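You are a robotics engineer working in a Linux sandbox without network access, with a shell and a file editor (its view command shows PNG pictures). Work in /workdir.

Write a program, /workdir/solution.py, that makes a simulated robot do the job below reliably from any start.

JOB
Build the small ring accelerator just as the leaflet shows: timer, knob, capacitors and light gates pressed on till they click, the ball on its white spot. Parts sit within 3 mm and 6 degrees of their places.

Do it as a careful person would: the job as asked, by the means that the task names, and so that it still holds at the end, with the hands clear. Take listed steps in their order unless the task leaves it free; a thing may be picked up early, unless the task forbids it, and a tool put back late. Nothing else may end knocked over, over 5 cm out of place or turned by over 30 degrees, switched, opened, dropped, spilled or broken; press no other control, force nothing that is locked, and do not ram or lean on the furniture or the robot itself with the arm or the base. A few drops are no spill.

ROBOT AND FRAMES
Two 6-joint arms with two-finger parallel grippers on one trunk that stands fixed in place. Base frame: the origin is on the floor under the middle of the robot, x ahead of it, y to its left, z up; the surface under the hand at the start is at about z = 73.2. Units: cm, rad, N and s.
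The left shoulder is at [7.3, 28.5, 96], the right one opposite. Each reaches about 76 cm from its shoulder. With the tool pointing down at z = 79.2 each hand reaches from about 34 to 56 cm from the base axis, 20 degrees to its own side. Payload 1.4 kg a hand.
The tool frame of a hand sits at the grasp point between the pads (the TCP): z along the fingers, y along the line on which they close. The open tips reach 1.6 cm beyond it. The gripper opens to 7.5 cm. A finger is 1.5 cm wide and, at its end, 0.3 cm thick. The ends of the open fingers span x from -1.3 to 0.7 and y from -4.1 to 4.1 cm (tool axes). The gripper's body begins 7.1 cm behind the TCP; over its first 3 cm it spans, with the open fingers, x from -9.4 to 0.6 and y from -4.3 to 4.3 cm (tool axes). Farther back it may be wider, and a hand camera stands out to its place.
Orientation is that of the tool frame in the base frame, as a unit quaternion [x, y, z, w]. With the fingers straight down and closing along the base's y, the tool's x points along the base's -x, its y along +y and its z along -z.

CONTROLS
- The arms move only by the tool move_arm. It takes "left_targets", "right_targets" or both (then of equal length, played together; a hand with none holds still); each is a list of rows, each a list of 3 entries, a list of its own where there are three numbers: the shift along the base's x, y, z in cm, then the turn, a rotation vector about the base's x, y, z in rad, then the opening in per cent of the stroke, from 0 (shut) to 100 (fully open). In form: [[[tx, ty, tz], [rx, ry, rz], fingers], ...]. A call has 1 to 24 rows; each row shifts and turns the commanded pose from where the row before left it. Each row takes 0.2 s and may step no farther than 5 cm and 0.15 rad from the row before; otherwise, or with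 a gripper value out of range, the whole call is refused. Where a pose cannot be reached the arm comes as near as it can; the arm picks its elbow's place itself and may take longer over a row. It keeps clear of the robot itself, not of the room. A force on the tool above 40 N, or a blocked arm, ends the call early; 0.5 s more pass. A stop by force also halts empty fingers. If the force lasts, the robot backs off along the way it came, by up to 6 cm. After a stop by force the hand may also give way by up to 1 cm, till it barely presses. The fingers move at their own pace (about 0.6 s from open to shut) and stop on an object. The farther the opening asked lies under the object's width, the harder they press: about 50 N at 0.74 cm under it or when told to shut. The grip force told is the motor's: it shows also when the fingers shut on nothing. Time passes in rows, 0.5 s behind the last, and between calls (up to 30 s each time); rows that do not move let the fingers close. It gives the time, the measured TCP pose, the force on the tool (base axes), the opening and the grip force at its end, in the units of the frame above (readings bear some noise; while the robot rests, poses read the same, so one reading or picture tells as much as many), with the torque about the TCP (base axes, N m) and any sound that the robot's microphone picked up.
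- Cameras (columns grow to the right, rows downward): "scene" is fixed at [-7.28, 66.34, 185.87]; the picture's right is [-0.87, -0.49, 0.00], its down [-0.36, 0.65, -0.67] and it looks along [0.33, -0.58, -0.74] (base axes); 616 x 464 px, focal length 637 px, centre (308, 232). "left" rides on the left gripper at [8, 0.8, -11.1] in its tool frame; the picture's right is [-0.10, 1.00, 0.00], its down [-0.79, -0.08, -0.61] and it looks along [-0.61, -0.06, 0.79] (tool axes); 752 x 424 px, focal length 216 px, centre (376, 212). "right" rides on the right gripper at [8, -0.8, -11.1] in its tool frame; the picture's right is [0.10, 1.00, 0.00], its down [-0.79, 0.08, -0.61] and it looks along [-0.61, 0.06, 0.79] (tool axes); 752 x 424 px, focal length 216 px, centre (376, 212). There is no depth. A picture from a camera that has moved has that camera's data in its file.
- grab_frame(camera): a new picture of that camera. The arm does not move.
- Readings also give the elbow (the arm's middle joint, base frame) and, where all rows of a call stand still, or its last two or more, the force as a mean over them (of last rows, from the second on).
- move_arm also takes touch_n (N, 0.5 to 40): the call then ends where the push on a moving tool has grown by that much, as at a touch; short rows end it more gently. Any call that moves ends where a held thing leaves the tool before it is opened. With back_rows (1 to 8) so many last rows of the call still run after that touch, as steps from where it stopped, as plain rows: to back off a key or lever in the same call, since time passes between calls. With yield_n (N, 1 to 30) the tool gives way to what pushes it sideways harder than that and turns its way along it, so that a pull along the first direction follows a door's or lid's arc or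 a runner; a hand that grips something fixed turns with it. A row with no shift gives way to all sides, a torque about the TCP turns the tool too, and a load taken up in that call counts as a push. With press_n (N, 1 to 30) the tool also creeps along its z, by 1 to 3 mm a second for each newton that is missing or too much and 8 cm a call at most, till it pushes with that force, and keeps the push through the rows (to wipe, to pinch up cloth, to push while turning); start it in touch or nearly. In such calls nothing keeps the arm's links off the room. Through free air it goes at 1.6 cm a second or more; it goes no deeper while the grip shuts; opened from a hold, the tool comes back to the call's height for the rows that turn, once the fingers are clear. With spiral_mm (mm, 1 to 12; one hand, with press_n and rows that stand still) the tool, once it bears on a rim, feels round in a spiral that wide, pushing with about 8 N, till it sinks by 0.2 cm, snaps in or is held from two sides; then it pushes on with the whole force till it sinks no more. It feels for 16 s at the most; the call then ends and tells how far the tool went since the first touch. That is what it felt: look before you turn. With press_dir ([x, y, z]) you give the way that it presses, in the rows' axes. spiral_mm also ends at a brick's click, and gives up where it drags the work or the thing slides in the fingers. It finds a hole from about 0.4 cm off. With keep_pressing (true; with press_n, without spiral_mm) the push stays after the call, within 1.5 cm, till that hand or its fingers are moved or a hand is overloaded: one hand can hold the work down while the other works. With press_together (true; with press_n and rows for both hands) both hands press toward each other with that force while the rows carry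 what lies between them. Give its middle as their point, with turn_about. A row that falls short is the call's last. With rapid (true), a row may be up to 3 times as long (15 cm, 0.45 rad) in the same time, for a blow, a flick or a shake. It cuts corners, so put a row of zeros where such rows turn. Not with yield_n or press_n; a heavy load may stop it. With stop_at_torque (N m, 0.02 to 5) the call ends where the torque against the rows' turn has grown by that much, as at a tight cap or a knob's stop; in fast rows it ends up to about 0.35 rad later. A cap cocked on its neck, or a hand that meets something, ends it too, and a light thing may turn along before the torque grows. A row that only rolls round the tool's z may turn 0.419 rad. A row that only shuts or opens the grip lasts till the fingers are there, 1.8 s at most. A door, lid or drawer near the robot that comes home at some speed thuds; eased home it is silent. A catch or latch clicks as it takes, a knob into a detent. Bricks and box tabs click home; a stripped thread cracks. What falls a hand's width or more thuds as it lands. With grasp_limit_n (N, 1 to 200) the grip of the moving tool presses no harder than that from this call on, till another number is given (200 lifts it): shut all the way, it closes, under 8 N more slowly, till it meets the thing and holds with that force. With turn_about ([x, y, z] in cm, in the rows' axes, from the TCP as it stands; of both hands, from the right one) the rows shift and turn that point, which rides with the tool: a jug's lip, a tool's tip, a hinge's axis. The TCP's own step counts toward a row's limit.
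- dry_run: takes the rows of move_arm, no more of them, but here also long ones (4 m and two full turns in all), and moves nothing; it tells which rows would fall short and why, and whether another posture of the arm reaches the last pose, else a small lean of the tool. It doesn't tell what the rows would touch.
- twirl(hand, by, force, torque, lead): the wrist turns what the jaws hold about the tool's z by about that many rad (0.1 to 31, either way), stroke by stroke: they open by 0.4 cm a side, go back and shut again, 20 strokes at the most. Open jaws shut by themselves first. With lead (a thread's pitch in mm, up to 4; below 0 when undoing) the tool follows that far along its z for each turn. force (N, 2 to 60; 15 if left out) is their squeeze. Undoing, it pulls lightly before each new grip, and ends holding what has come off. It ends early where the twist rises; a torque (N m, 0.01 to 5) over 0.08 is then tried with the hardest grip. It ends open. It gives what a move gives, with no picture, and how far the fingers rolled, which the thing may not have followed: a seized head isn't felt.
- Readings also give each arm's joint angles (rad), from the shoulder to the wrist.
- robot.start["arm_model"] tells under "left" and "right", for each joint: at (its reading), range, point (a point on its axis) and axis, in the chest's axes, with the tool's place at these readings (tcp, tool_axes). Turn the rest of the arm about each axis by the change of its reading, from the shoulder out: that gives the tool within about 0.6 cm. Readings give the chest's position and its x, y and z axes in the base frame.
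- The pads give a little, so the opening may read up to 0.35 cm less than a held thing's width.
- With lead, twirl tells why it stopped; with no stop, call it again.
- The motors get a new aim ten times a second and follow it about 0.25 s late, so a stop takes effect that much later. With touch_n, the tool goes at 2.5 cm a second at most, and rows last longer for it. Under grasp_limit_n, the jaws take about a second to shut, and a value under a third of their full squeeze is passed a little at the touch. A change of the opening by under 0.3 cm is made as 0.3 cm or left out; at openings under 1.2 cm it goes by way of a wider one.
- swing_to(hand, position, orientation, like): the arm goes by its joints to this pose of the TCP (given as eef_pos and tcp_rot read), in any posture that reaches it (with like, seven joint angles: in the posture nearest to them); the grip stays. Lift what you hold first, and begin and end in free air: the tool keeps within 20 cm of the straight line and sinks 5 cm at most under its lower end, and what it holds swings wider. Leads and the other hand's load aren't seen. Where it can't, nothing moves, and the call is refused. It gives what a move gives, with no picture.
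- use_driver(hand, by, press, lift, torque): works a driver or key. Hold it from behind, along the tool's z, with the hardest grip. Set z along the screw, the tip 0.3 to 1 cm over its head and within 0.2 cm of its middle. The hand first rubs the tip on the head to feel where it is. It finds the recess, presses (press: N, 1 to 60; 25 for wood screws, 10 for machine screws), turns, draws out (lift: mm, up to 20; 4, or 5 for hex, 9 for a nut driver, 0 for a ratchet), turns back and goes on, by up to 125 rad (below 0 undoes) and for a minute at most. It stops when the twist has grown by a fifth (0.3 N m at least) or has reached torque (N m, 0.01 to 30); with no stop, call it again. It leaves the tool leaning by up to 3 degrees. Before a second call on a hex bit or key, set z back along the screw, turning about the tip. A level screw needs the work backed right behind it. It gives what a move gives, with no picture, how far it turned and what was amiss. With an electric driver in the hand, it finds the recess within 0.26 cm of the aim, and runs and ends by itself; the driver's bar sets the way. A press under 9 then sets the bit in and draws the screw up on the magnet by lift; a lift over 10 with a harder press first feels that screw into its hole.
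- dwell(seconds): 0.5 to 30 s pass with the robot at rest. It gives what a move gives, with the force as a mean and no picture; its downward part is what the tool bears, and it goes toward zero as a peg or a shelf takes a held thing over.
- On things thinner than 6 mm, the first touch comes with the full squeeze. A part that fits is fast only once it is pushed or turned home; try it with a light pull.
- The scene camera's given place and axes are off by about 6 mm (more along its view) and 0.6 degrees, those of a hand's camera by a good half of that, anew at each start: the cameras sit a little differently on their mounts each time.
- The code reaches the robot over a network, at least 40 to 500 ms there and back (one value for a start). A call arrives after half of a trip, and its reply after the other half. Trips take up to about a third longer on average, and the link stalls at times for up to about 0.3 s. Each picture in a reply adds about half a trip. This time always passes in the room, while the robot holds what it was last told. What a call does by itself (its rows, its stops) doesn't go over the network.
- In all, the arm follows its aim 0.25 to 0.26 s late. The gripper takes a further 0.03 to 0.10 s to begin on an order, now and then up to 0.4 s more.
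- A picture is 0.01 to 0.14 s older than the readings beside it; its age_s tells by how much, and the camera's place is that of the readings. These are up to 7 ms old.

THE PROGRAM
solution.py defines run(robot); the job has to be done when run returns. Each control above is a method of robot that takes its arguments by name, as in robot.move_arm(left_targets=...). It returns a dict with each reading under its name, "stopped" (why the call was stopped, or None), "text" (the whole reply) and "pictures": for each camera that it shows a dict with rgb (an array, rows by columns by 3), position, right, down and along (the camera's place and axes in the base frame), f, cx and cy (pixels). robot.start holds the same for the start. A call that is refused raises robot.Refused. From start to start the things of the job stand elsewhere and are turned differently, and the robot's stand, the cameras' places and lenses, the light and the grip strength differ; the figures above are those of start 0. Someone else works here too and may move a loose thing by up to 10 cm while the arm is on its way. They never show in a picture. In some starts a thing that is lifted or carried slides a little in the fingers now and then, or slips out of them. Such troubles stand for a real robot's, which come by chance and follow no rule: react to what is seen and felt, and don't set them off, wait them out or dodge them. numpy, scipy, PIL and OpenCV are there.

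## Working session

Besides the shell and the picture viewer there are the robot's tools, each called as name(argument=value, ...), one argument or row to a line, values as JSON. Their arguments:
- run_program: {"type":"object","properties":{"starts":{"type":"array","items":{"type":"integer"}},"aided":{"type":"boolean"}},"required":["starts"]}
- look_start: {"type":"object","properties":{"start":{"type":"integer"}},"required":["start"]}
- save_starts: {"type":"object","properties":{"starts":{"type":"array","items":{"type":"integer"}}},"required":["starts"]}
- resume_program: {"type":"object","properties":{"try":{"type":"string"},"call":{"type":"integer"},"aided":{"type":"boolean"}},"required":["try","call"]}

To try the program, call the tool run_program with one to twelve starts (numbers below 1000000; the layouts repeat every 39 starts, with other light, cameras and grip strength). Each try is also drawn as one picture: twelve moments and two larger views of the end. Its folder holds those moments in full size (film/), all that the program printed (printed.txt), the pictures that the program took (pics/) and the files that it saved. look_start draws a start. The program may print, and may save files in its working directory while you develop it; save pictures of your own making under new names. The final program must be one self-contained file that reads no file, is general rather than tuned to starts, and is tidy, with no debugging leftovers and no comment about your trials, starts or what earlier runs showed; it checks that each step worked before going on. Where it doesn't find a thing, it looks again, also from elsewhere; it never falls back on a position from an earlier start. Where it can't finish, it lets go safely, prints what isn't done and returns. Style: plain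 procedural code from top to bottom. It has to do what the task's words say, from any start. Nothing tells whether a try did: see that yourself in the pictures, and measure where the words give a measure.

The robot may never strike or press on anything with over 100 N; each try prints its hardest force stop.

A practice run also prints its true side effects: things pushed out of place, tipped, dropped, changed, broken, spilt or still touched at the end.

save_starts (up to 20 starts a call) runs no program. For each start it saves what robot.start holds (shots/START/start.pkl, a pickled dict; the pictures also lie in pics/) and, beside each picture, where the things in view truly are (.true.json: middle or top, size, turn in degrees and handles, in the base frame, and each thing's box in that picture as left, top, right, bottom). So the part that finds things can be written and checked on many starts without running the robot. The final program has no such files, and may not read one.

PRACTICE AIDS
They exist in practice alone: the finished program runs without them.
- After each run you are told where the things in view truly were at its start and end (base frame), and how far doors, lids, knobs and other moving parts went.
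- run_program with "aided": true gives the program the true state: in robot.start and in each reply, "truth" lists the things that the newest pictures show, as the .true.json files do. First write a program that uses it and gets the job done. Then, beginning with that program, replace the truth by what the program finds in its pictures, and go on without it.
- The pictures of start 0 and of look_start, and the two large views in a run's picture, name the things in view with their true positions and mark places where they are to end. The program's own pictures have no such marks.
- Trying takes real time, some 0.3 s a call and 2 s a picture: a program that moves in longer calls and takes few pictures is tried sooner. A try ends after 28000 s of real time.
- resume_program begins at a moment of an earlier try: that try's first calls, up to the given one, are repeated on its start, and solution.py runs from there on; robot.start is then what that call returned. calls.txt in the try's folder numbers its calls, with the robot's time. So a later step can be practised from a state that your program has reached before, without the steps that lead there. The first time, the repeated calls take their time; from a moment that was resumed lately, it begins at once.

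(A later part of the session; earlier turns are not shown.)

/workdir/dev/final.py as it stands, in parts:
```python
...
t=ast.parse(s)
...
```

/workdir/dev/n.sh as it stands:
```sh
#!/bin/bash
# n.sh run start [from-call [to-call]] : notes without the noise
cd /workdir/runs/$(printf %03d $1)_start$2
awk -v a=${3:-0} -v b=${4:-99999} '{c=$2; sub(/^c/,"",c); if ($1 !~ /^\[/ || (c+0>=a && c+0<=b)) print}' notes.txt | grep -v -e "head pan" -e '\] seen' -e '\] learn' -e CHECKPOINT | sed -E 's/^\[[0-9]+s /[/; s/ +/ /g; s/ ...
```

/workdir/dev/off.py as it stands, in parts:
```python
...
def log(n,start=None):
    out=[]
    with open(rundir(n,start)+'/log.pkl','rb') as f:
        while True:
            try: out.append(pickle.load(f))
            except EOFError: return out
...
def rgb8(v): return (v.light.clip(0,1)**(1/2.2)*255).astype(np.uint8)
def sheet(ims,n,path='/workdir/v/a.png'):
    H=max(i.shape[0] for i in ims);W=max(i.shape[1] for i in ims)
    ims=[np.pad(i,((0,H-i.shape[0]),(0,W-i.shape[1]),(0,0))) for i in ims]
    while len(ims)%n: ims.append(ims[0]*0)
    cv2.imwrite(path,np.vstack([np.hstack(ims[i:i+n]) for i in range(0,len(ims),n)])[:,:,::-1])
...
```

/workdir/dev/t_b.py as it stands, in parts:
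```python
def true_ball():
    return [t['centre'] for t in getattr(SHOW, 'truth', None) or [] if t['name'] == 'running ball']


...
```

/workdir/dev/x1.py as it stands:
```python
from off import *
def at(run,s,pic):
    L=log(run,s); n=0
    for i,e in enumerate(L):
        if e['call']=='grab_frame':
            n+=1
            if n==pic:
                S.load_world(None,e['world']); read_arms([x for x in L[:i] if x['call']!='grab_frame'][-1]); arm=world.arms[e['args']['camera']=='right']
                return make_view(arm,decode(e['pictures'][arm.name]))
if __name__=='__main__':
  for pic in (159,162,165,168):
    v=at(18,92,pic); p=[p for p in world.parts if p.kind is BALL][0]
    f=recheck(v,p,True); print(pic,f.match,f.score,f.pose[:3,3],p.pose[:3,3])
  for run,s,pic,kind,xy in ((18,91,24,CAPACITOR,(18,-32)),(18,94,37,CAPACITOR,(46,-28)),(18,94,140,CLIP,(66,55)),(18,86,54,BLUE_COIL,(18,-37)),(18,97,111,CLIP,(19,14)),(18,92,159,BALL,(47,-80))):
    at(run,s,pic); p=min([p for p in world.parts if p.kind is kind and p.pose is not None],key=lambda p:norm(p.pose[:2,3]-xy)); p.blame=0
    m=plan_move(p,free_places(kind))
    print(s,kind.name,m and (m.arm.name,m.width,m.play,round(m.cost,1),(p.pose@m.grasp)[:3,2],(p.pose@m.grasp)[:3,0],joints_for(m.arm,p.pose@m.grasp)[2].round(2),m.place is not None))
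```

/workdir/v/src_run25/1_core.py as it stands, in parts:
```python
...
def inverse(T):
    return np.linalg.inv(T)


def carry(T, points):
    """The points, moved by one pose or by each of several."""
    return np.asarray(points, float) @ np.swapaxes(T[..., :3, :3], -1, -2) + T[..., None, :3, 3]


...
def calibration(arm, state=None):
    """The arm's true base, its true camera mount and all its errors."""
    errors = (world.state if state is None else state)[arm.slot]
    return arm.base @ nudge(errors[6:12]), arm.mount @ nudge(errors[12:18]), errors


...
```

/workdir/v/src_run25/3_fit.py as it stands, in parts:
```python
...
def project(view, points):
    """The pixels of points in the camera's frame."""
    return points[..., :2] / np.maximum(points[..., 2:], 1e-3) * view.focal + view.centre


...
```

```bash
cd /workdir; for s in 30 108 33 111 98 99 2 10; do echo == $s; sed -n '/MOVE ball/,$p' runs/026_start$s/notes.txt | grep -E 'MOVE|TROUBLE|SLID|  shut|caged|held at|thud|Error' | sed -E 's/^\[[0-9]+s /[/; s/ +/ /g; s/\[ /[/g; s/np.int64//g; s/(\.[0-9][0-9])[0-9]+/\1/g; s/(held at|caged [0-9.]+|shut [0-9. ]+) ?\[([^ ]+ [^ ]+ [^ ]+)[^]]*\].*/\1 [\2]/' | cut -c1-120; done
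```

```text
== 30
[c218 p45] MOVE ball right [69.04 -15.83 73.68] 1.4 1.0 to [36.51 -2.63 77.42] True 6.96 [0.77 0. -0.64]
[c235 p47] SLID touch -0.27 0.11 0.05 0.1 [-3.2 0. 1.8]
[c243 p48] SLID touch -0.35 0.43 0.01 0.18 [-1. 0.4 -0.3]
[c250 p49] SLID touch -0.27 0.2 -0.0 0.28 [-0.3 0.6 0. ]
[c251 p49] shut 0.09 0.1  [0.11 -0.34 1.75]
[c252 p49] TROUBLE the fingers have not shut on the part
[c257 p49] MOVE ball right [70. -15.7 73.67] 1.4 1.0 to [36.51 -2.63 77.42] True 33.57 [0.77 -0. -0.64]
[c272 p51] SLID touch -0.23 -0.03 0.01 0.13 [1.1 0.1 0.7]
[c281 p52] SLID touch -0.21 -0.02 0.0 0.09 [1.8 0.4 -0.1]
[c289 p53] SLID touch -0.21 -0.02 -0.1 -0.09 [-1.5 0.8 -0.7]
[c302 p54] SLID touch -0.87 -0.37 0.25 -1.27 [-4.6 -1.3 4. ]
[c303 p54] TROUBLE the fingertips do not get round the ball
[c312 p54] TROUBLE no camera can be brought there
[c316 p55] MOVE ball right [68.34 -16. 73.71] 1.4 1.0 to [36.51 -2.63 77.42] True 6.37 [0.64 -0. -0.77]
[c331 p57] SLID touch 0.14 0.37 0.08 0.66 [-6.5 -0.9 2.1]
[c340 p58] SLID touch 0.24 -0.12 0.13 0.45 [4.8 1.4 -0.3]
[c341 p58] shut 1.3 6.9  [4.7 -2.72 4.56]
[c343 p59] SLID [0.35 0.44 -3.87 0.01 0.02 0. ]
[c355 p60] held at [0.06 0.16 -3.85]
[c360 p60] caged 1.7 [-1.54 -1.83 -3.99]
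[c368 p62] TROUBLE the ball does not lie on its spot
[c370 p62] MOVE ball left [36.59 -2.19 76.77] 1.4 1.0 to [36.5 -2.63 77.42] True 33.11 [0. 0. -1.]
[c384 p64] shut 1.29 7.1  [-0.35 1.14 2.17]
[c397 p66] held at [-1.03 0.65 0.14]
[c405 p66] caged 1.69 [-0.14 -0.29 -0.84]
[c410 p67] SLID placed True [[36.8, -2.8, 76.9]] [36.5 -2.64 76.82]
== 108
[c102 p31] MOVE ball right [68.45 -16.25 73.69] 1.4 1.0 to [36.31 -2.73 77.42] True 7.46 [0.77 -0. -0.64]
[c115 p33] SLID touch -0.39 -0.18 0.15 -0.17 [-5.6 -1.6 1.9]
[c127 p34] SLID touch 0.39 1.2 -0.13 1.32 [2.3 1.1 -0.1]
[c140 p35] SLID touch -0.33 -0.42 -0.09 -0.56 [-3.6 -1.3 1.8]
[c152 p36] SLID touch -0.22 0.05 -0.12 0.2 [1. 0.3 1.2]
[c153 p36] shut 0.09 0.0  [1.63 1.17 1.88]
[c154 p36] TROUBLE the fingers have not shut on the part
[c163 p36] MOVE ball right [69.8 -16.01 73.65] 1.4 1.0 to [36.31 -2.73 77.42] True 10.06 [0.77 0. -0.64]
[c172 p37] TROUBLE the grasp does not suit the part as it lies
[c174 p37] MOVE ball right [66.21 -14.03 73.65] 1.4 1.0 to [36.31 -2.73 77.42] True 5.51 [0.64 0. -0.77]
[c188 p39] SLID touch -0.0 0.16 0.02 0.56 [-0.4 -0.2 1.6]
[c189 p39] shut 1.3 6.7  [-0.15 0.09 2.76]
[c200 p41] held at [-1.36 1.19 -5.49]
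[c206 p41] caged 1.69 [-0.27 -0.43 -8.71]
[c211 p42] SLID placed True [[36.8, -2.8, 76.9]] [36.31 -2.72 76.82]
[c211 p42] MOVE ball left [36.31 -2.72 76.82] ((0), (3)) 1.0 33.35 [0. 0.07 -1. ]
[c226 p44] shut 1.3 4.8  [0.37 -0.91 3.77]
[c226 p44] MOVE awkward right 0 [67.52 2.58 73.7 ] 1.51
[c239 p45] SLID down [68.13 2.38 73.7 ] [[68.6, 2.3, 73.7]]
[c241 p46] MOVE ball left [68.19 2.19 73.68] 1.4 2.2 to [36.32 -2.73 77.42] True 14.83 [0.66 0.38 -0.64]
[c258 p48] SLID touch -0.01 0.28 -0.02 0.32 [-2.4 0.4 0.8]
[c267 p49] SLID touch 0.22 0.46 0.1 0.88 [1.6 -1.1 -0.4]
[c277 p50] SLID touch 0.19 0.04 0.12 0.09 [1.9 -0.6 -1. ]
[c287 p51] SLID touch 0.16 0.21 0.17 0.32 [2.9 -2.1 2.1]
[c288 p51] shut 1.3 5.5  [0.65 0.22 3.53]
[c305 p53] held at [-0.45 -0.21 -5.87]
[c308 p53] caged 1.69 [-0.15 -0.08 -7.45]
[c313 p54] SLID placed True [[36.8, -2.8, 76.9]] [36.3 -2.73 76.82]
[c313 p54] MOVE ball left [36.3 -2.73 76.82] ((0), (3)) 1.0 33.35 [0. 0.07 -1. ]
[c326 p56] shut 1.3 6.7  [-0.53 0.9 1.84]
[c326 p56] MOVE awkward right 2 [66.72 20.49 73.7 ] 0.2
[c328 p57] SLID [1.63 0.08 0.84 0.04 -0.15 -0.05]
[c340 p57] SLID down [67.16 20.39 73.7 ] [[67.4, 20.4, 73.7]]
[c342 p58] MOVE ball left [67.16 20.42 73.69] 1.4 1.0 to [36.3 -2.73 77.42] True 5.32 [0.56 -0.32 -0.77]
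[c359 p60] SLID touch 0.07 0.2 -0.17 0.55 [-4.2 0.9 0.5]
[c360 p60] shut 1.3 6.8  [0.19 1.7 3.03]
[c373 p62] held at [0.31 0.6 -6.67]
[c380 p62] caged 1.65 [0.15 0.78 -8.04]
[c385 p63] SLID placed True [[36.8, -2.8, 76.9]] [36.29 -2.73 76.82]
[c385 p63] MOVE ball left [36.29 -2.73 76.82] ((0), (3)) 1.0 33.35 [0. 0.07 -1. ]
[c399 p65] shut 1.3 7.3  [-0.53 0.58 3.03]
[c399 p65] MOVE awkward right 2 [66.43 19.98 73.7 ] 0.33
[c413 p66] SLID down [67.31 19.8 73.7 ] [[67.8, 19.9, 73.7]]
[c415 p67] MOVE ball left [67.12 20.01 73.7 ] 1.4 1.0 to [36.29 -2.73 77.42] True 5.31 [0.56 -0.32 -0.77]
[c429 p69] SLID touch 0.09 0.21 -0.04 0.45 [3.7 0.4 0.4]
[c430 p69] shut 1.3 6.6  [0.34 -0.01 2.77]
[c441 p71] held at [-0.6 0.32 -5.43]
[c447 p71] caged 1.67 [-0.48 -1.28 -6.48]
[c452 p72] SLID placed True [[36.8, -2.8, 76.9]] [36.29 -2.73 76.82]
[c452 p72] MOVE ball left [36.29 -2.73 76.82] ((0), (3)) 1.0 33.35 [0. 0.07 -1. ]
[c466 p74] shut 1.3 6.0  [-0.84 0.71 2.73]
[c466 p74] MOVE awkward right 3 [25.41 -27.07 73.7 ] 0.78
[c479 p75] SLID down [25.52 -27.42 73.7 ] [[25.9, -27.4, 73.7]]
== 33
[c101 p35] MOVE ball right [51.63 -82.16 73.7 ] 1.4 2.2 to [45.87 -26.03 77.42] True 11.73 [0.2 -0.74 -0.64]
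[c119 p37] SLID touch -0.24 0.09 -0.17 -0.08 [4.2 -4.8 -1.1]
[c131 p38] SLID touch -0.4 0.04 -0.13 -0.33 [0.7 -0.5 0.4]
[c145 p39] SLID touch -0.39 0.17 0.15 0.31 [0.4 -0.4 -0.3]
[c146 p39] shut 1.3 4.3  [0.55 -1.01 1.24]
[c158 p41] held at [-0.25 -0.25 -5.72]
[c162 p41] caged 1.73 [-0.22 0.58 -6.1]
[c167 p42] SLID placed True [[45.3, -26.4, 76.9]] [45.87 -26.03 76.82]
[c167 p42] MOVE ball right [45.87 -26.03 76.82] ((1), (3)) 1.0 33.35 [-0. -0.07 -1. ]
[c180 p44] shut 1.3 4.9  [-0.54 0.07 3.]
[c180 p44] MOVE awkward right 1 [42.28 -80.53 73.7 ] 3.58
[c182 p45] SLID [-1.36 0.18 11.7 -0.2 -60.1 0.01]
[c182 p45] TROUBLE the part has turned in the fingers [[41.0, -81.2, 76.1]]
[c184 p45] TROUBLE in recovery there is no room to set the part down
[c184 p45] TROUBLE in recovery a pose lies out of reach
[c195 p46] MOVE ball right [42.92 -81.58 73.69] 1.4 1.0 to [45.87 -26.03 77.42] True 5.55 [0.74 -0.2 -0.64]
[c209 p48] SLID touch 0.19 0.33 0.04 0.74 [-0.3 -1.3 0.5]
[c218 p49] SLID touch 0.25 0.37 0.23 0.93 [-1.1 3.1 0.6]
[c219 p49] shut 1.3 9.5  [-2.44 -2.83 6.38]
[c221 p50] SLID [0.6 -0.41 -2.39 -0.12 -0.36 0.11]
[c233 p51] held at [-0.57 -0.34 -8.01]
[c236 p51] caged 1.69 [-0.47 -0.24 -8.38]
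[c241 p52] SLID placed True [[45.3, -26.4, 76.9]] [45.88 -26.01 76.82]
[c241 p52] MOVE ball right [45.88 -26.01 76.82] ((1), (3)) 1.0 33.35 [-0. -0.07 -1. ]
[c254 p54] shut 1.3 9.4  [-0.88 -0.35 2.02]
[c254 p54] MOVE awkward right 2 [67.46 -52.63 73.7 ] 0.62
[c268 p55] SLID down [68.03 -52.84 73.7 ] [[67.3, -53.4, 73.7]]
[c270 p56] MOVE ball right [68.06 -52.92 73.69] 1.4 1.0 to [45.87 -26.01 77.42] True 5.51 [0.74 -0.18 -0.64]
[c284 p58] SLID touch 0.11 0.42 -0.24 0.99 [3.1 -1.2 -1.6]
[c292 p59] SLID touch 0.12 0.04 -0.04 0.26 [0.7 -0.1 -0.4]
[c304 p60] SLID touch 0.09 0.25 -0.18 0.88 [2. -0.4 0.8]
[c305 p60] shut 1.3 6.0  [0.32 1.63 7.2]
[c307 p61] SLID [1.43 -0.4 -3.31 -0.09 -0.35 0.05]
[c318 p62] held at [-0.08 0.78 -8.34]
[c321 p62] caged 1.69 [0.67 1.71 -9.39]
[c326 p63] SLID placed True [[45.3, -26.4, 76.9]] [45.88 -26.01 76.82]
[c326 p63] MOVE ball right [45.88 -26.01 76.82] ((1), (3)) 1.0 33.35 [-0. -0.07 -1. ]
[c339 p65] shut 1.3 6.3  [-0.48 -0.22 2.26]
[c339 p65] MOVE awkward right 3 [21.64 -76.59 73.7 ] 0.0
[c352 p66] SLID down [21.82 -76.8 73.7 ] [[21.0, -77.0, 73.7]]
[c354 p67] MOVE ball right [21.72 -76.96 73.69] 1.4 1.0 to [45.87 -26.01 77.42] True 3.18 [0. 0. -1.]
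[c368 p69] SLID touch 0.07 0.17 0.03 0.63 [-0.4 3.9 0.4]
[c369 p69] shut 1.3 8.9  [-1.26 1.42 2.55]
[c382 p71] held at [-1.06 -1.06 -7.88]
[c388 p71] caged 1.69 [0.27 0.26 -8.65]
[c393 p72] SLID placed True [[45.3, -26.4, 76.9]] [45.88 -26. 76.82]
[c393 p72] MOVE ball right [45.88 -26. 76.82] ((1), (3)) 1.0 33.35 [-0. -0.07 -1. ]
[c405 p74] shut 1.3 5.8  [0.26 0.29 2.59]
[c405 p74] MOVE awkward right 0 [66.04 -10.97 73.7 ] 1.09
[c419 p75] SLID down [66.82 -10.56 73.7 ] [[66.2, -11.3, 73.7]]
== 111
[c82 p29] MOVE ball right [51.6 -82.35 73.7 ] 1.4 2.2 to [46.03 -26.05 77.42] True 12.89 [0.66 -0.38 -0.64]
[c99 p31] TROUBLE the part does not show between the fingers
[c103 p31] MOVE ball right [51.9 -82.03 73.77] 1.4 1.0 to [46.03 -26.05 77.42] True 10.49 [0.54 -0.54 -0.64]
[c124 p33] TROUBLE the part does not show between the fingers
[c128 p33] MOVE ball right [51.68 -82.18 73.78] 1.4 1.0 to [46.03 -26.05 77.42] True 12.32 [0.54 -0.54 -0.64]
[c147 p35] SLID touch 0.15 0.32 -0.1 0.97 [-0.7 0.7 1. ]
[c148 p35] shut 1.3 4.5  [-2.84 2.87 6.95]
[c162 p37] held at [0.35 0.21 -8.03]
[c166 p37] caged 1.71 [-0.88 0.25 -9.61]
[c171 p38] SLID placed True [[45.3, -26.4, 76.9]] [46.04 -26.04 76.82]
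[c171 p38] MOVE ball right [46.04 -26.04 76.82] ((1), (3)) 1.0 33.35 [-0. -0.07 -1. ]
[c184 p40] shut 1.3 4.3  [-1.04 -0.25 2.2]
[c184 p40] MOVE awkward right 3 [21.78 -53.04 73.7 ] 0.0
[c186 p41] SLID [0.27 0.32 1.98 0.17 -0.46 0.01]
[c198 p41] SLID down [21.73 -53.33 73.7 ] [[20.9, -53.3, 73.7]]
[c200 p42] MOVE ball right [21.8 -53.17 73.69] 1.4 1.0 to [46.04 -26.03 77.42] True 3.73 [0.17 -0. -0.98]
[c213 p44] SLID touch 0.1 -0.0 0.01 0.5 [-0.9 1.1 -0.3]
[c214 p44] shut 1.28 9.2  [-0.45 -1.02 2.51]
[c226 p46] held at [-0.45 0.02 -5.94]
[c229 p46] caged 1.68 [0.09 0.08 -7.05]
[c234 p47] SLID placed True [[45.3, -26.4, 76.9]] [46.05 -26.03 76.82]
[c234 p47] MOVE ball right [46.05 -26.03 76.82] ((1), (2)) 2.2 13.41 [0.08 -0.22 -0.97]
[c236 p48] TROUBLE the grasp does not suit the part as it lies [[45.3, -26.4, 76.9]]
[c238 p48] MOVE ball right [45.99 -26.11 76.83] ((1), (3)) 1.0 33.2 [-0. -0. -1.]
[c251 p50] shut 1.3 6.1  [0.53 0.19 2.92]
[c251 p50] MOVE awkward right 0 [66.4 -11.63 73.7 ] 1.22
[c253 p51] SLID [-0.91 0.01 -1.52 0.01 0.23 0. ]
[c263 p51] SLID down [66.89 -11.45 73.7 ] [[65.8, -12.0, 73.7]]
[c265 p52] MOVE ball right [66.75 -11.46 73.69] 1.4 1.0 to [46.05 -26.03 77.42] True 8.38 [0.64 0. -0.77]
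[c267 p53] TROUBLE the grasp does not suit the part as it lies
[c269 p53] MOVE ball right [66.62 -11.23 73.66] 1.4 1.0 to [46.05 -26.03 77.42] True 9.49 [0.74 -0.2 -0.64]
[c283 p55] SLID touch 0.14 0.45 -0.17 1.07 [-2.3 -1.3 -0.8]
[c291 p56] SLID touch 0.19 0.03 -0.1 0.41 [0.8 -0.2 -0.7]
[c292 p56] shut 1.3 5.4  [4.05 1.74 2.65]
[c304 p58] held at [0.47 -0.87 -2.24]
[c311 p58] caged 1.71 [-0.65 -0.1 -2.87]
[c316 p59] SLID placed True [[45.3, -26.4, 76.9]] [46.05 -26.02 76.82]
[c316 p59] MOVE ball right [46.05 -26.02 76.82] ((1), (3)) 1.0 33.35 [-0. -0.07 -1. ]
[c329 p61] shut 1.3 4.8  [-0.17 1.22 3.16]
[c329 p61] MOVE awkward right 1 [29.48 -80.81 73.7 ] 0.11
[c343 p62] SLID down [29.47 -81.13 73.7 ] [[28.5, -81.1, 73.7]]
[c345 p63] MOVE ball right [29.47 -80.94 73.69] 1.4 1.0 to [46.05 -26.02 77.42] True 4.2 [0.09 -0.33 -0.94]
[c363 p65] SLID touch 0.24 0.28 -0.19 0.69 [1.4 -5.1 1. ]
[c364 p65] shut 1.28 11.4  [-2.41 1.34 4.66]
[c377 p67] held at [-0.52 -0.1 -7.65]
[c380 p67] caged 1.68 [0.27 1.22 -8.53]
[c385 p68] SLID placed True [[45.3, -26.4, 76.9]] [46.05 -26.02 76.82]
[c385 p68] MOVE ball right [46.05 -26.02 76.82] ((1), (3)) 1.0 33.35 [-0. -0.07 -1. ]
[c398 p70] shut 1.3 5.1  [0.28 -0.01 2.78]
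[c398 p70] MOVE awkward right 2 [64.08 -54.03 73.7 ] 0.44
[c411 p71] SLID down [64.88 -54.26 73.7 ] [[63.9, -54.7, 73.7]]
== 98
[c110 p30] MOVE ball right [45.38 -76.98 73.89] 1.4 1.0 to [42.92 -25.13 77.42] True 4.26 [0.35 -0.35 -0.87]
[c129 p32] SLID touch -0.52 -0.28 0.23 0.27 [4. -4.1 0.2]
[c138 p33] SLID touch -0.58 -0.26 0.05 0.32 [-0.2 1.1 1.3]
[c139 p33] shut 1.29 9.0  [2.56 -0.11 0.56]
[c155 p35] held at [-1.99 -0.62 2.83]
[c164 p35] caged 1.69 [2.09 0.23 2.28]
[c173 p38] TROUBLE the ball does not lie on its spot
[c175 p38] MOVE ball right [42.43 -25.94 76.73] 1.4 1.0 to [42.19 -25.24 77.42] True 34.46 [0.02 -0.17 -0.99]
[c186 p40] shut 1.27 10.0  [-0.25 2.57 6.46]
[c200 p42] held at [0.1 -0.26 1.24]
[c203 p42] caged 1.67 [0.35 0.26 0.39]
[c212 p45] TROUBLE the ball does not lie on its spot
[c214 p45] MOVE ball right [42.17 -25.43 76.74] 1.4 1.0 to [42.15 -25.12 77.42] True 35.4 [0.02 -0.17 -0.99]
[c225 p47] shut 1.27 10.7  [-0.47 1.44 6.25]
[c246 p49] held at [-0.25 0.63 -0.7]
[c249 p49] caged 1.67 [-0.08 0.75 -0.85]
[c254 p50] SLID placed True [[42.1, -24.5, 76.9]] [42.22 -25.02 76.82]
[c254 p50] MOVE ball right [42.22 -25.02 76.82] ((1), (2)) 2.2 13.26 [0.08 0.09 -0.99]
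[c268 p52] shut 2.24 5.8  [0.1 -1.31 -0.35]
[c269 p52] TROUBLE the fingers have not shut on the part [[42.0, -24.5, 76.9]]
[c273 p52] MOVE ball right [42.53 -24.78 76.51] ((1), (3)) 2.2 37.9 [0. 0.01 -1. ]
[c275 p53] TROUBLE the grasp does not suit the part as it lies [[42.0, -24.5, 76.9]]
[c277 p53] MOVE ball right [42.39 -24.97 76.56] ((1), (3)) 1.0 34.02 [0. 0.01 -1. ]
[c291 p55] shut 1.29 7.0  [-0.21 0.59 4.43]
[c291 p55] MOVE awkward right 2 [57.19 -57.79 73.7 ] 0.6
[c304 p56] SLID down [57.39 -57.67 73.7 ] [[57.3, -57.5, 73.7]]
[c306 p57] MOVE ball right [57.11 -57.63 73.69] 1.4 1.0 to [42.26 -24.89 77.42] True 4.16 [0.5 -0. -0.87]
[c323 p59] SLID touch -0.1 0.02 0.05 0.53 [-1.6 1. 0.7]
[c324 p59] shut 1.29 9.4  [0.21 0.45 3.04]
[c336 p61] held at [-0.32 0.04 -4.47]
[c339 p61] caged 1.69 [0.12 0.11 -5.04]
[c346 p63] TROUBLE the ball does not lie on its spot
[c348 p63] MOVE ball right [42.49 -25.04 76.78] 1.4 2.2 to [42.27 -24.82 77.42] True 13.47 [-0. 0. -1.]
[c350 p64] TROUBLE the grasp does not suit the part as it lies
[c352 p64] MOVE ball right [42.4 -25.29 76.83] 1.4 1.0 to [42.29 -24.81 77.42] True 35.5 [-0. 0. -1.]
[c365 p66] shut 1.27 9.4  [0.35 1.21 4.82]
[c384 p68] held at [0.56 1.1 0.55]
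[c393 p68] caged 1.67 [0.21 0.01 -0.69]
[c398 p69] SLID placed True [[42.1, -24.5, 76.9]] [42.3 -24.8 76.82]
[c398 p69] MOVE ball right [42.3 -24.8 76.82] ((1), (3)) 1.0 33.35 [0.01 -0.07 -1. ]
[c413 p71] shut 1.27 10.5  [1.09 0.71 4.64]
[c413 p71] MOVE awkward right 3 [16.03 -64.21 73.7 ] 0.01
[c427 p72] SLID down [16.11 -64.54 73.7 ] [[15.9, -64.5, 73.7]]
[c429 p73] MOVE ball right [16.12 -64.6 73.69] 1.4 1.0 to [42.32 -24.75 77.42] True 3.06 [0. -0. -1.]
[c444 p75] SLID touch -0.25 -0.07 -0.24 0.64 [0.6 -0.5 1.8]
[c445 p75] shut 1.29 8.2  [0.05 0.18 3.58]
[c459 p77] held at [-0.33 -0.67 -3.62]
[c464 p77] caged 1.69 [-0.03 1.54 -4.23]
[c473 p80] TROUBLE the ball does not lie on its spot
[c475 p80] MOVE ball right [42.28 -24.98 76.79] 1.4 2.2 to [42.29 -24.75 77.42] True 13.3 [-0.1 0.14 -0.99]
[c477 p81] TROUBLE the grasp does not suit the part as it lies
[c481 p82] TROUBLE no grasp suits the part
[c483 p82] MOVE ball right [42.31 -24.96 76.76] 1.4 1.0 to [42.3 -24.75 77.42] True 33.87 [-0. 0. -1.]
[c495 p84] shut 1.29 8.1  [0.06 1.33 4.9]
[c509 p86] held at [-0.71 -0.21 0.22]
[c512 p86] caged 1.69 [-0.07 0.65 -0.16]
[c519 p88] SLID placed True [[42.1, -24.5, 76.9]] [42.29 -24.73 76.82]
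== 99
[c81 p28] MOVE ball right [57.87 -74.46 73.72] 1.4 1.0 to [30.49 -37.34 77.42] True 5.67 [0.54 -0.54 -0.64]
[c96 p30] SLID touch 0.04 0.13 -0.16 0.49 [0. 0.2 1.9]
[c97 p30] shut 1.3 5.0  [-0.04 1.79 3.14]
[c110 p32] held at [-1.99 0.69 -6.11]
[c116 p32] caged 1.71 [-0.1 -0.65 -6.92]
[c121 p33] SLID placed True [[30.3, -37.4, 76.9]] [30.49 -37.32 76.82]
[c121 p33] MOVE ball right [30.49 -37.32 76.82] ((1), (3)) 1.0 33.35 [0. 0.07 -1. ]
[c133 p35] shut 1.28 9.7  [0.35 0.37 5.04]
[c133 p35] MOVE awkward right 3 [15.89 -59.97 73.7 ] 0.0
[c146 p36] SLID down [15.92 -60.33 73.7 ] [[15.1, -60.4, 73.7]]
[c148 p37] MOVE ball right [15.33 -60.33 73.69] 1.4 1.0 to [30.48 -37.33 77.42] True 3.2 [-0. 0. -1.]
[c161 p39] SLID touch 0.07 0.04 0.06 0.6 [0.1 -0.1 0.2]
[c162 p39] shut 1.3 6.4  [0.14 1.17 3.54]
[c180 p41] held at [-0.83 -0.16 -7.46]
[c183 p41] caged 1.68 [-0.49 -0.2 -8.02]
[c188 p42] SLID placed True [[30.3, -37.4, 76.9]] [30.47 -37.33 76.82]
[c188 p42] MOVE ball right [30.47 -37.33 76.82] ((1), (3)) 1.0 33.35 [0. 0.07 -1. ]
[c201 p44] shut 1.28 10.0  [-0.77 0.95 3.74]
[c201 p44] MOVE awkward right 0 [62.17 -13.78 73.7 ] 2.66
[c215 p45] SLID down [62.74 -13.55 73.7 ] [[62.6, -13.7, 73.7]]
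[c217 p46] MOVE ball right [62.82 -13.87 73.69] 1.4 1.0 to [30.46 -37.34 77.42] True 7.52 [0.74 -0.2 -0.64]
[c229 p48] SLID touch 0.12 0.19 -0.13 0.77 [-0.9 -0.3 0.3]
[c230 p48] shut 1.3 6.0  [0.81 1.6 6.01]
[c232 p49] SLID [1.02 -0.07 -3.06 -0.09 -0.3 -0.06]
[c246 p50] held at [-0.26 -1.13 -5.32]
[c250 p50] caged 1.68 [0.41 -0.47 -6.37]
[c255 p51] SLID placed True [[30.4, -37.4, 76.9]] [30.45 -37.34 76.82]
[c255 p51] MOVE ball right [30.45 -37.34 76.82] ((1), (2)) 2.2 13.26 [0.09 -0.08 -0.99]
[c266 p53] shut 3.42 5.6  [1.88 0.64 6.16]
[c267 p53] TROUBLE the fingers have not shut on the part [[30.4, -37.4, 76.9]]
[c272 p53] MOVE ball right [30.43 -37.44 76.62] ((1), (3)) 1.0 33.85 [-0.01 -0.01 -1. ]
[c284 p55] shut 1.3 4.6  [-0.21 -0.4 2.53]
[c284 p55] MOVE awkward right 1 [28.87 -85.53 73.7 ] 0.29
[c299 p56] SLID down [29.1 -86.73 73.7 ] [[28.9, -86.7, 73.7]]
[c301 p57] MOVE ball right [28.96 -86.81 73.7 ] 1.4 1.0 to [30.45 -37.34 77.42] True 4.74 [0.13 -0.48 -0.87]
[c318 p59] SLID touch 0.16 0.3 0.02 0.63 [1.2 -0.8 1.9]
[c319 p59] shut 1.3 4.8  [-1.42 -0.47 3.71]
[c331 p61] held at [-0.46 0.64 -5.22]
[c335 p61] caged 1.71 [-0.92 -0.18 -6.26]
[c340 p62] SLID placed True [[30.3, -37.4, 76.9]] [30.45 -37.33 76.82]
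[c340 p62] MOVE ball right [30.45 -37.33 76.82] ((1), (2)) 2.2 13.26 [0.09 -0.08 -0.99]
[c342 p63] TROUBLE the grasp does not suit the part as it lies [[30.3, -37.4, 76.9]]
[c344 p63] MOVE ball right [30.41 -37.68 76.89] ((1), (2)) 1.0 8.77 [0.34 -0. -0.94]
[c346 p64] TROUBLE the grasp does not suit the part as it lies [[30.3, -37.4, 76.9]]
[c348 p64] MOVE ball right [30.5 -37.27 76.8 ] ((1), (1)) 2.2 11.8 [0. 0. -1.]
[c350 p65] TROUBLE the grasp does not suit the part as it lies [[30.3, -37.4, 76.9]]
== 2
[c99 p32] MOVE ball right [62.99 -58.56 73.73] 1.4 1.0 to [39.03 -5.07 77.42] True 5.02 [0.56 -0.32 -0.77]
[c120 p34] SLID touch -0.12 0.12 -0.12 0.58 [0.6 -1. 0.3]
[c121 p34] shut 1.27 10.5  [-0.68 1.28 2.77]
[c124 p35] SLID [-0.26 -0.53 -4.01 0.01 -0.22 -0.1 ]
[c136 p36] held at [-1.38 0.1 -5.28]
[c142 p36] caged 1.68 [-0.03 0.19 -6.73]
[c147 p37] SLID placed True [[38.4, -5.5, 76.9]] [39.02 -5.09 76.82]
[c147 p37] MOVE ball left [39.02 -5.09 76.82] ((0), (3)) 1.0 33.82 [0.24 0.04 -0.97]
[c161 p39] shut 1.29 4.0  [1.09 -0.1 2.09]
[c161 p39] MOVE awkward right 3 [21.35 -21.37 73.7 ] 0.46
[c176 p40] SLID down [21. -21.83 73.7 ] [[20.3, -21.9, 73.7]]
[c180 p41] MOVE ball right [21.04 -21.6 73.69] 1.4 1.0 to [39.02 -5.08 77.42] True 4.6 [-0.33 -0.09 -0.94]
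[c197 p43] SLID touch 0.08 0.07 -0.09 0.5 [-0.2 -1. 0.8]
[c198 p43] shut 1.29 7.3  [-0.66 0.52 2.84]
[c212 p45] held at [-0.09 0.35 -7.2]
[c216 p45] caged 1.69 [-0.34 0.12 -7.87]
[c221 p46] SLID placed True [[38.4, -5.5, 76.9]] [39.02 -5.07 76.82]
[c221 p46] MOVE ball left [39.02 -5.07 76.82] ((0), (3)) 1.0 33.82 [0.24 0.04 -0.97]
[c236 p48] shut 1.27 4.8  [1.06 1.27 0.78]
[c236 p48] MOVE awkward right 3 [21.45 -22.5 73.7 ] 0.43
[c249 p49] SLID down [21.44 -22.67 73.7 ] [[20.6, -22.9, 73.7]]
[c253 p50] MOVE ball right [21.27 -22.56 73.69] 1.4 1.0 to [39.03 -5.07 77.42] True 4.6 [-0.34 -0. -0.94]
[c267 p52] SLID touch 0.05 0.13 -0.03 0.45 [1. -0.5 1.4]
[c268 p52] shut 1.3 6.7  [0.21 0.57 2.02]
[c280 p54] held at [-1.21 0.58 -6.17]
[c287 p54] caged 1.69 [-0.52 0.48 -6.55]
[c292 p55] SLID placed True [[38.4, -5.5, 76.9]] [39.02 -5.07 76.82]
[c292 p55] MOVE ball left [39.02 -5.07 76.82] ((0), (3)) 1.0 33.82 [0.24 0.04 -0.97]
[c308 p57] shut 1.26 7.1  [-0.2 0.25 1.4]
[c308 p57] MOVE awkward right 0 [61.4 0.97 73.9 ] 1.18
[c321 p58] SLID down [61.96 0.58 73.7 ] [[61.6, -0.2, 73.7]]
[c323 p59] MOVE ball left [62.27 0.14 73.68] 1.4 1.0 to [39.03 -5.07 77.42] True 5.89 [0.62 -0.17 -0.77]
[c331 p60] TROUBLE the fingers have not met the ground
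[c336 p60] MOVE ball left [62.2 0.17 73.66] 1.4 1.0 to [39.03 -5.07 77.42] True 6.97 [0.62 -0.17 -0.77]
[c349 p62] SLID touch -0.03 0.29 0.14 0.38 [0.5 0. 3. ]
[c350 p62] shut 1.29 8.2  [-1.24 -1.66 1.42]
[c352 p63] SLID [-0.17 0.23 1.29 0.04 0.01 -0.05]
[c368 p64] held at [0.29 2.08 -6.82]
[c374 p64] caged 1.69 [0.46 -0.1 -7.31]
[c379 p65] SLID placed True [[38.3, -5.5, 76.9]] [39.02 -5.07 76.82]
[c379 p65] MOVE ball left [39.02 -5.07 76.82] ((0), (3)) 1.0 33.82 [0.24 0.04 -0.97]
[c392 p67] shut 1.27 5.2  [1.2 -0.34 2.98]
[c392 p67] MOVE awkward right 3 [21.55 -25.1 73.7 ] 1.85
[c393 p67] TROUBLE the arm has not arrived: stopped in row 14 (left hand): the held thing left the tool; the commanded p
== 10
[c78 p28] MOVE ball right [17.43 -63.04 73.89] 1.4 1.0 to [28.1 -27.18 77.42] True 3.25 [0. -0. -1.]
[c91 p30] SLID touch 0.06 0.08 0.14 0.71 [0.9 2.2 1.9]
[c92 p30] shut 1.3 4.1  [-0.77 -1.69 4.26]
[c104 p32] held at [0.55 0.3 -6.43]
[c110 p32] caged 1.69 [0.73 -0.94 -7.05]
[c115 p33] SLID placed True [[27.7, -27.1, 76.9]] [28.1 -27.17 76.82]
[c115 p33] MOVE ball right [28.1 -27.17 76.82] ((1), (3)) 1.0 33.35 [0. 0.07 -1. ]
[c131 p35] shut 1.3 7.1  [-0.33 0.53 4.64]
[c131 p35] MOVE awkward right 2 [61.49 -63.34 73.7 ] 1.75
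[c150 p36] SLID down [61.93 -63.58 73.7 ] [[60.8, -63.9, 73.7]]
[c160 p41] MOVE ball right [61.4 -64.08 73.71] 1.4 1.0 to [28.1 -27.18 77.42] True 6.3 [0.77 0. -0.64]
[c178 p43] SLID touch -0.18 0.15 0.01 0.23 [-1. -0.5 -0.8]
[c187 p44] SLID touch -0.12 0.22 0.05 0.42 [-1.8 1.4 1.4]
[c188 p44] shut 1.3 6.9  [-0.39 -1.39 1.86]
[c203 p46] held at [0.06 -0.24 -5.47]
[c207 p46] caged 1.69 [0.24 -1.02 -5.99]
[c212 p47] SLID placed True [[27.6, -27.1, 76.9]] [28.1 -27.18 76.82]
[c212 p47] MOVE ball right [28.1 -27.18 76.82] ((1), (3)) 1.0 33.35 [0. 0.07 -1. ]
[c225 p49] shut 1.3 9.9  [-0.22 0.27 3.71]
[c225 p49] MOVE awkward right 3 [54.34 -71.45 73.9 ] 0.57
[c238 p50] SLID down [54.73 -71.78 73.9 ] [[54.2, -71.8, 73.9]]
[c240 p51] MOVE ball right [54.72 -72.11 73.88] 1.4 1.0 to [28.09 -27.19 77.42] True 5.39 [0.66 -0.38 -0.64]
[c253 p53] SLID touch 0.05 0.27 0.1 0.66 [-1.3 1.4 0.7]
[c254 p53] shut 1.3 6.1  [-0.2 -0.63 4.22]
[c256 p54] SLID [-0.14 0.37 -1.76 -0.11 -0.22 0.03]
[c266 p55] held at [-0.1 -0.73 -6.3]
[c271 p55] caged 1.69 [-0.5 -1.05 -7.3]
[c278 p57] SLID placed True [[27.7, -27.1, 76.9]] [28.1 -27.19 76.82]
[c278 p57] MOVE ball right [28.1 -27.19 76.82] ((1), (3)) 1.0 33.35 [0. 0.07 -1. ]
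[c290 p59] shut 1.3 10.1  [0.84 -0.56 2.93]
[c290 p59] MOVE awkward right 0 [56.43 -16.03 73.9 ] 0.37
[c303 p60] SLID down [56.89 -15.85 73.7 ] [[56.2, -15.9, 73.7]]
[c305 p61] MOVE ball right [56.81 -15.95 73.69] 1.4 1.0 to [28.09 -27.2 77.42] True 6.28 [0.5 -0. -0.87]
[c317 p63] SLID touch 0.05 0.07 0.1 0.67 [-0.1 0.3 1.6]
[c318 p63] shut 1.3 7.3  [-0.39 0.41 4.84]
[c320 p64] SLID [0.56 0.32 -2.23 -0.09 0.09 0.03]
[c332 p65] held at [-1.53 -0.28 -5.18]
[c339 p65] caged 1.66 [-0.35 -0.84 -5.45]
[c344 p66] SLID placed True [[27.7, -27.1, 76.9]] [28.09 -27.2 76.82]
[c344 p66] MOVE ball right [28.09 -27.2 76.82] ((1), (3)) 1.0 33.35 [0. 0.07 -1. ]
[c357 p68] shut 1.3 7.0  [0.46 0.28 3.46]
[c357 p68] MOVE awkward right 1 [32.72 -75.91 73.7 ] 3.07
[c359 p69] TROUBLE the hand would come down before the part [[32.3, -76.1, 76.3]]
[c374 p70] MOVE ball right [31.75 -60.87 73.9 ] ((1), (0)) 1.0 4.0 [0. -0. -1.]
[c387 p72] SLID touch 0.07 0.04 0.0 0.74 [-1.7 1.9 0.9]
[c388 p72] shut 1.3 10.1  [-0.51 0.02 4.84]
[c388 p72] TROUBLE there is no room to set the part down [[31.4, -60.8, 73.9]]
[c390 p72] TROUBLE in recovery there is no room to set the part down
[c403 p73] MOVE ball right [31.75 -61.05 73.9 ] ((1), (0)) 1.0 5.0 [0. -0. -1.]
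[c417 p75] SLID touch 0.09 0.13 -0.02 0.83 [2.1 -1.4 0.5]
[c418 p75] shut 1.3 6.8  [-1.2 -0.61 6.21]
[c418 p75] TROUBLE there is no room to set the part down [[31.5, -61.2, 73.9]]
[c420 p75] TROUBLE in recovery there is no room to set the part down
```

```bash
cd /workdir; dev/n.sh 26 108 102 154 | cut -c1-150
```

```text
[c102 p31] refit 0.7 0.8 [0.1 0.2 -0.0 0.3 -0.0 0.1] free -0.1 [0.1 0.5 -0.0 1.2 -0.1 0.1]
[c102 p31] seat 0.7 0.8 [0.1 0.2 -0.0 0.3 -0.0 0.1]
[c102 p31] MOVE ball right [68.4 -16.2 73.6] 1.4 1.0 to [36.3 -2.7 77.4] True 7.4 [0.7 -0. -0.6]
[c104 p32] recheck light gate False 0.9 0.7 [2.1 1.9 0.6 1.7 -1.1 0.6]
[c104 p32] recheck ball True 0.7 0.8 [1.2 1.4 -0.3 -0. 0. -0.0]
[c104 p32] lower [0.8 -0.9 -61.3 -0.0 0.4 -0.0] lag [0. 0. 0.] [0.3 0.6 0.8]
[c105 p32] lower [3.3 -0.1 -27.4 -0.1 -0.0 0.1] lag [3.2 -0.1 0.6] [0.1 0.4 0.4]
[c106 p32] lower [-0.0 0.6 -12.2 0.2 -0.2 0.0] lag [3.2 0.5 3.0] [-2.6 -0.7 0.2]
[c107 p32] lower [-1.6 -1.1 -8.6 -0.2 0.1 -0.1] lag [1.6 -0.5 0.4] [0.5 0.1 1. ]
[c108 p32] lower [1.0 0.3 -4.4 0.2 0.0 0.2] lag [0. 0. 0.] [0.4 0.1 -0.7]
[c109 p32] lower [-0.0 -0.2 -1.0 0.1 -0.2 -0.2] lag [-0.0 -0.2 0.3] [-2.1 -0.1 0.1]
[c110 p32] lower [-0.0 -1.3 -0.2 0.1 -0.0 -0.0] lag [-0.1 -1.6 -1.8] [-7.1 -1. 2.6]
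[c111 p32] lower [-2.4 1.2 -0.5 -0.1 0.5 0.3 ] lag [-2.6 -0.3 -5.1] [-2.1 0.3 1.2]
[c112 p32] lower [-2.9 0.7 -0.3 -0.3 0.8 0.2] lag [-5.5 0.3 -8.0] [-0.4 -0.1 1.9]
[c115 p33] refit 0.4 0.5 [-1.3 0.3 0.7 -0. -0. -0.0] free 0.1 [1.6 1.6 2.2 -0. 0. 0. ]
[c115 p33] SLID touch -0.3 -0.1 0.1 -0.1 [-5.6 -1.6 1.9]
[c116 p33] rise [0.1 -1.0 -0.9 -0.0 0.0 0.0] lag [0.1 -1.0 6.0] [1.8 1.1 -1.3]
[c116 p33] settle [6.1 0.5 -0. -0.1 0.8 0. ]
[c117 p33] settle [-0.4 1.0 -7.8 -0.1 0.5 0.1]
[c118 p33] settle in contact [-0.4 0.1 -1.5]
[c119 p33] lower [-1.0 0.9 -8.9 0.0 -0.0 0.1] lag [0. 0. 0.] [-0.7 0.6 -0.2]
[c120 p33] lower [-1.7 -2.2 -9.9 -0.1 0.5 -0.1] lag [-1.7 -2.2 -4.0] [5.1 1.5 -2.3]
[c121 p33] lower [0.9 1.6 -5.3 0.0 -0.2 0.3] lag [-0.7 -0.5 -2.4] [-4.8 -1.4 0.9]
[c122 p33] lower [-1.7 -0.4 -7. -0.3 0.5 -0.1] lag [-2.5 -1.0 -7.1] [-0.8 0.6 0. ]
[c123 p33] lower [-0.8 -0.3 -6.2 -0.0 0.2 0.0] lag [-3.3 -1.4 -9.3] [-2.9 -1.4 0.2]
[c124 p33] lower [-1.4 0.8 -6.2 -0.0 0.3 0.1] lag [-4.8 -0.5 -12.3] [-0.3 0. 0.7]
[c127 p34] refit 0.6 0.6 [-0.2 -0.0 0.2 0. 0. 0. ] free -0.1 [0.4 -0.0 0.1 0. 0. -0. ]
[c127 p34] SLID touch 0.3 1.2 -0.1 1.3 [2.3 1.1 -0.1]
[c128 p34] rise [0.8 0.2 -2.2 0.0 -0.2 0. ] lag [0.8 0.1 4.7] [1.9 0.2 -0.2]
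[c128 p34] settle [-13.5 -1.0 -0. 0.0 0.3 -0.0]
[c129 p34] lower [1.1 0.6 -5.2 -0.0 -0.1 -0.0] lag [0. 0. 0.] [2.9 -0.2 -0.7]
[c130 p34] lower [-1.4 -0.0 -7.8 -0.1 0.2 -0.0] lag [-1.4 0.0 -5.5] [-2.6 -0.8 0.4]
[c131 p34] lower [-0.1 -0.9 -5.7 -0.1 0.3 -0.1] lag [-1.6 -0.9 -6.4] [1.5 -0.3 -0.5]
[c132 p34] lower [-0.1 0.3 -3.4 -0.0 -0.0 -0.0] lag [-1.7 -0.6 -7.1] [-1.5 -0.1 0.8]
[c133 p34] lower [-0.2 0.3 -0.0 -0.0 -0.1 -0.0] lag [-2. -0.2 -6.8 ] [-3.8 -0.3 0.7]
[c134 p34] lower [-1.0 -1.1 1.4 -0.0 0.4 0.2] lag [-3.0 -1.3 -8.3] [3.6 0.7 -0.8]
[c135 p34] lower [0.1 0.4 4.2 0.3 -0.1 0.0] lag [-2.8 -0.9 -8.5] [-1.4 -1. 0.3]
[c136 p34] lower [-1.4 0.2 3.5 -0.2 -0.0 0.0] lag [-4.3 -0.6 -12.2] [2.6 0. -1.2]
[c137 p34] lower [-1.2 -1.7 4.1 0.0 0.2 -0.0] lag [-5.6 -2.3 -14.6] [-1. -1. 2.4]
[c140 p35] refit 0.4 0.7 [-2.3 0.0 1.4 -0. -0. 0.0] free -0.1 [1.8 1.9 2.3 -0. 0. -0. ]
[c140 p35] SLID touch -0.3 -0.4 -0.0 -0.5 [-3.6 -1.3 1.8]
[c141 p35] rise [0.7 1.5 -0.4 0.0 -0.3 0.1] lag [0.7 1.4 6.5] [0.7 0.3 -0.1]
[c141 p35] settle [11.2 0.5 0. 0.0 0.5 0.2]
[c142 p35] settle [-2.3 -2.6 -10.2 -0.1 0.8 -0.3]
[c143 p35] lower [-0.7 -0. -5.1 -0.1 -0.3 0.0] lag [0. 0. 0.] [-1.4 -0.8 1.8]
[c144 p35] lower [-1.5 -1.2 -5.3 -0.0 0.1 -0.1] lag [-1.5 -1.2 -3.2] [-1.3 -0.6 2.1]
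[c145 p35] lower [-2.5 -0.2 -4.2 -0.1 0.7 -0.1] lag [-4.1 -1.3 -5.2] [1.1 0.8 2.5]
[c146 p35] lower [-0.9 -0.1 -1.8 -0.0 0.7 0.1] lag [-5.0 -1.4 -5.8] [-2.4 -0.3 2.6]
[c147 p35] lower [-0.9 0.9 -1.7 0.0 0.3 0.1] lag [-6.0 -0.4 -8.7] [-1.1 -0.5 0.8]
[c148 p35] lower [-1. -0.4 -1.2 0.0 -0.0 0.0] lag [-7.0 -0.9 -11.2] [-6.6 -1.9 4. ]
[c149 p35] lower [-1.0 0.9 -0.8 0.1 -0.0 0.1] lag [-8.0 0.0 -13.8] [-2.8 0. 5.4]
[c152 p36] refit 0.3 0.6 [1.1 -0.2 -0.7 0. 0. -0.0] free 0.0 [2. -1.0 1.7 0. 0. -0.0]
[c152 p36] SLID touch -0.2 0.0 -0.1 0.2 [1. 0.3 1.2]
[c153 p36] shut 0.0 0.0 [1.6 1.1 1.8 0.1 -1.1 0.4]
[c154 p36] TROUBLE the fingers have not shut on the part
```

```bash
cd /workdir/dev; cat > x9.py <<'E'
from x1 import *
ims=[]
for s,pic in ((108,33),(108,34),(108,35),(108,36),(108,37),(108,39),(30,47),(30,48),(30,49),(30,51),(30,57),(30,58)):
    v=at(26,s,pic)
    im=rgb8(v); c=project(v,carry(inverse(calibration(v.arm)[1]),[(0,0,1.3 if pic!=37 else 4)]))[0].astype(int)
    im=np.pad(im,((60,60),(60,60),(0,0)))[c[1]+60-30:c[1]+60+30,c[0]+60-40:c[0]+60+40]
    im=cv2.resize(im,None,fx=4.7,fy=4.7,interpolation=cv2.INTER_CUBIC)[::-1,::-1].copy(); cv2.putText(im,f'{s} p{pic}',(4,16),0,.5,(255,255,0)); ims.append(im)
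sheet(ims,4)
for s,a,b in ((108,104,175),(30,220,342)):
    L=log(26,s); last=None
    for i in range(a,b):
        tb=[t['centre'] for t in L[i].get('truth') or [] if t['name']=='running ball']
        if tb and tb!=last: print(s,i,tb); last=tb
E
python x9.py
```

```text
108 104 [[69.0, -16.3, 73.7]]
108 153 [[68.5, -15.9, 73.7]]
108 154 [[67.2, -14.5, 73.7]]
108 163 [[67.2, -14.4, 73.7]]
108 165 [[66.8, -14.4, 73.7]]
108 166 [[66.8, -14.3, 73.7]]
108 167 [[66.7, -14.0, 73.7]]
108 169 [[66.3, -14.0, 73.7]]
108 171 [[66.2, -14.1, 73.7]]
30 220 [[69.0, -16.3, 73.7]]
30 251 [[68.5, -16.3, 73.7]]
30 341 [[68.5, -16.6, 73.7]]
```

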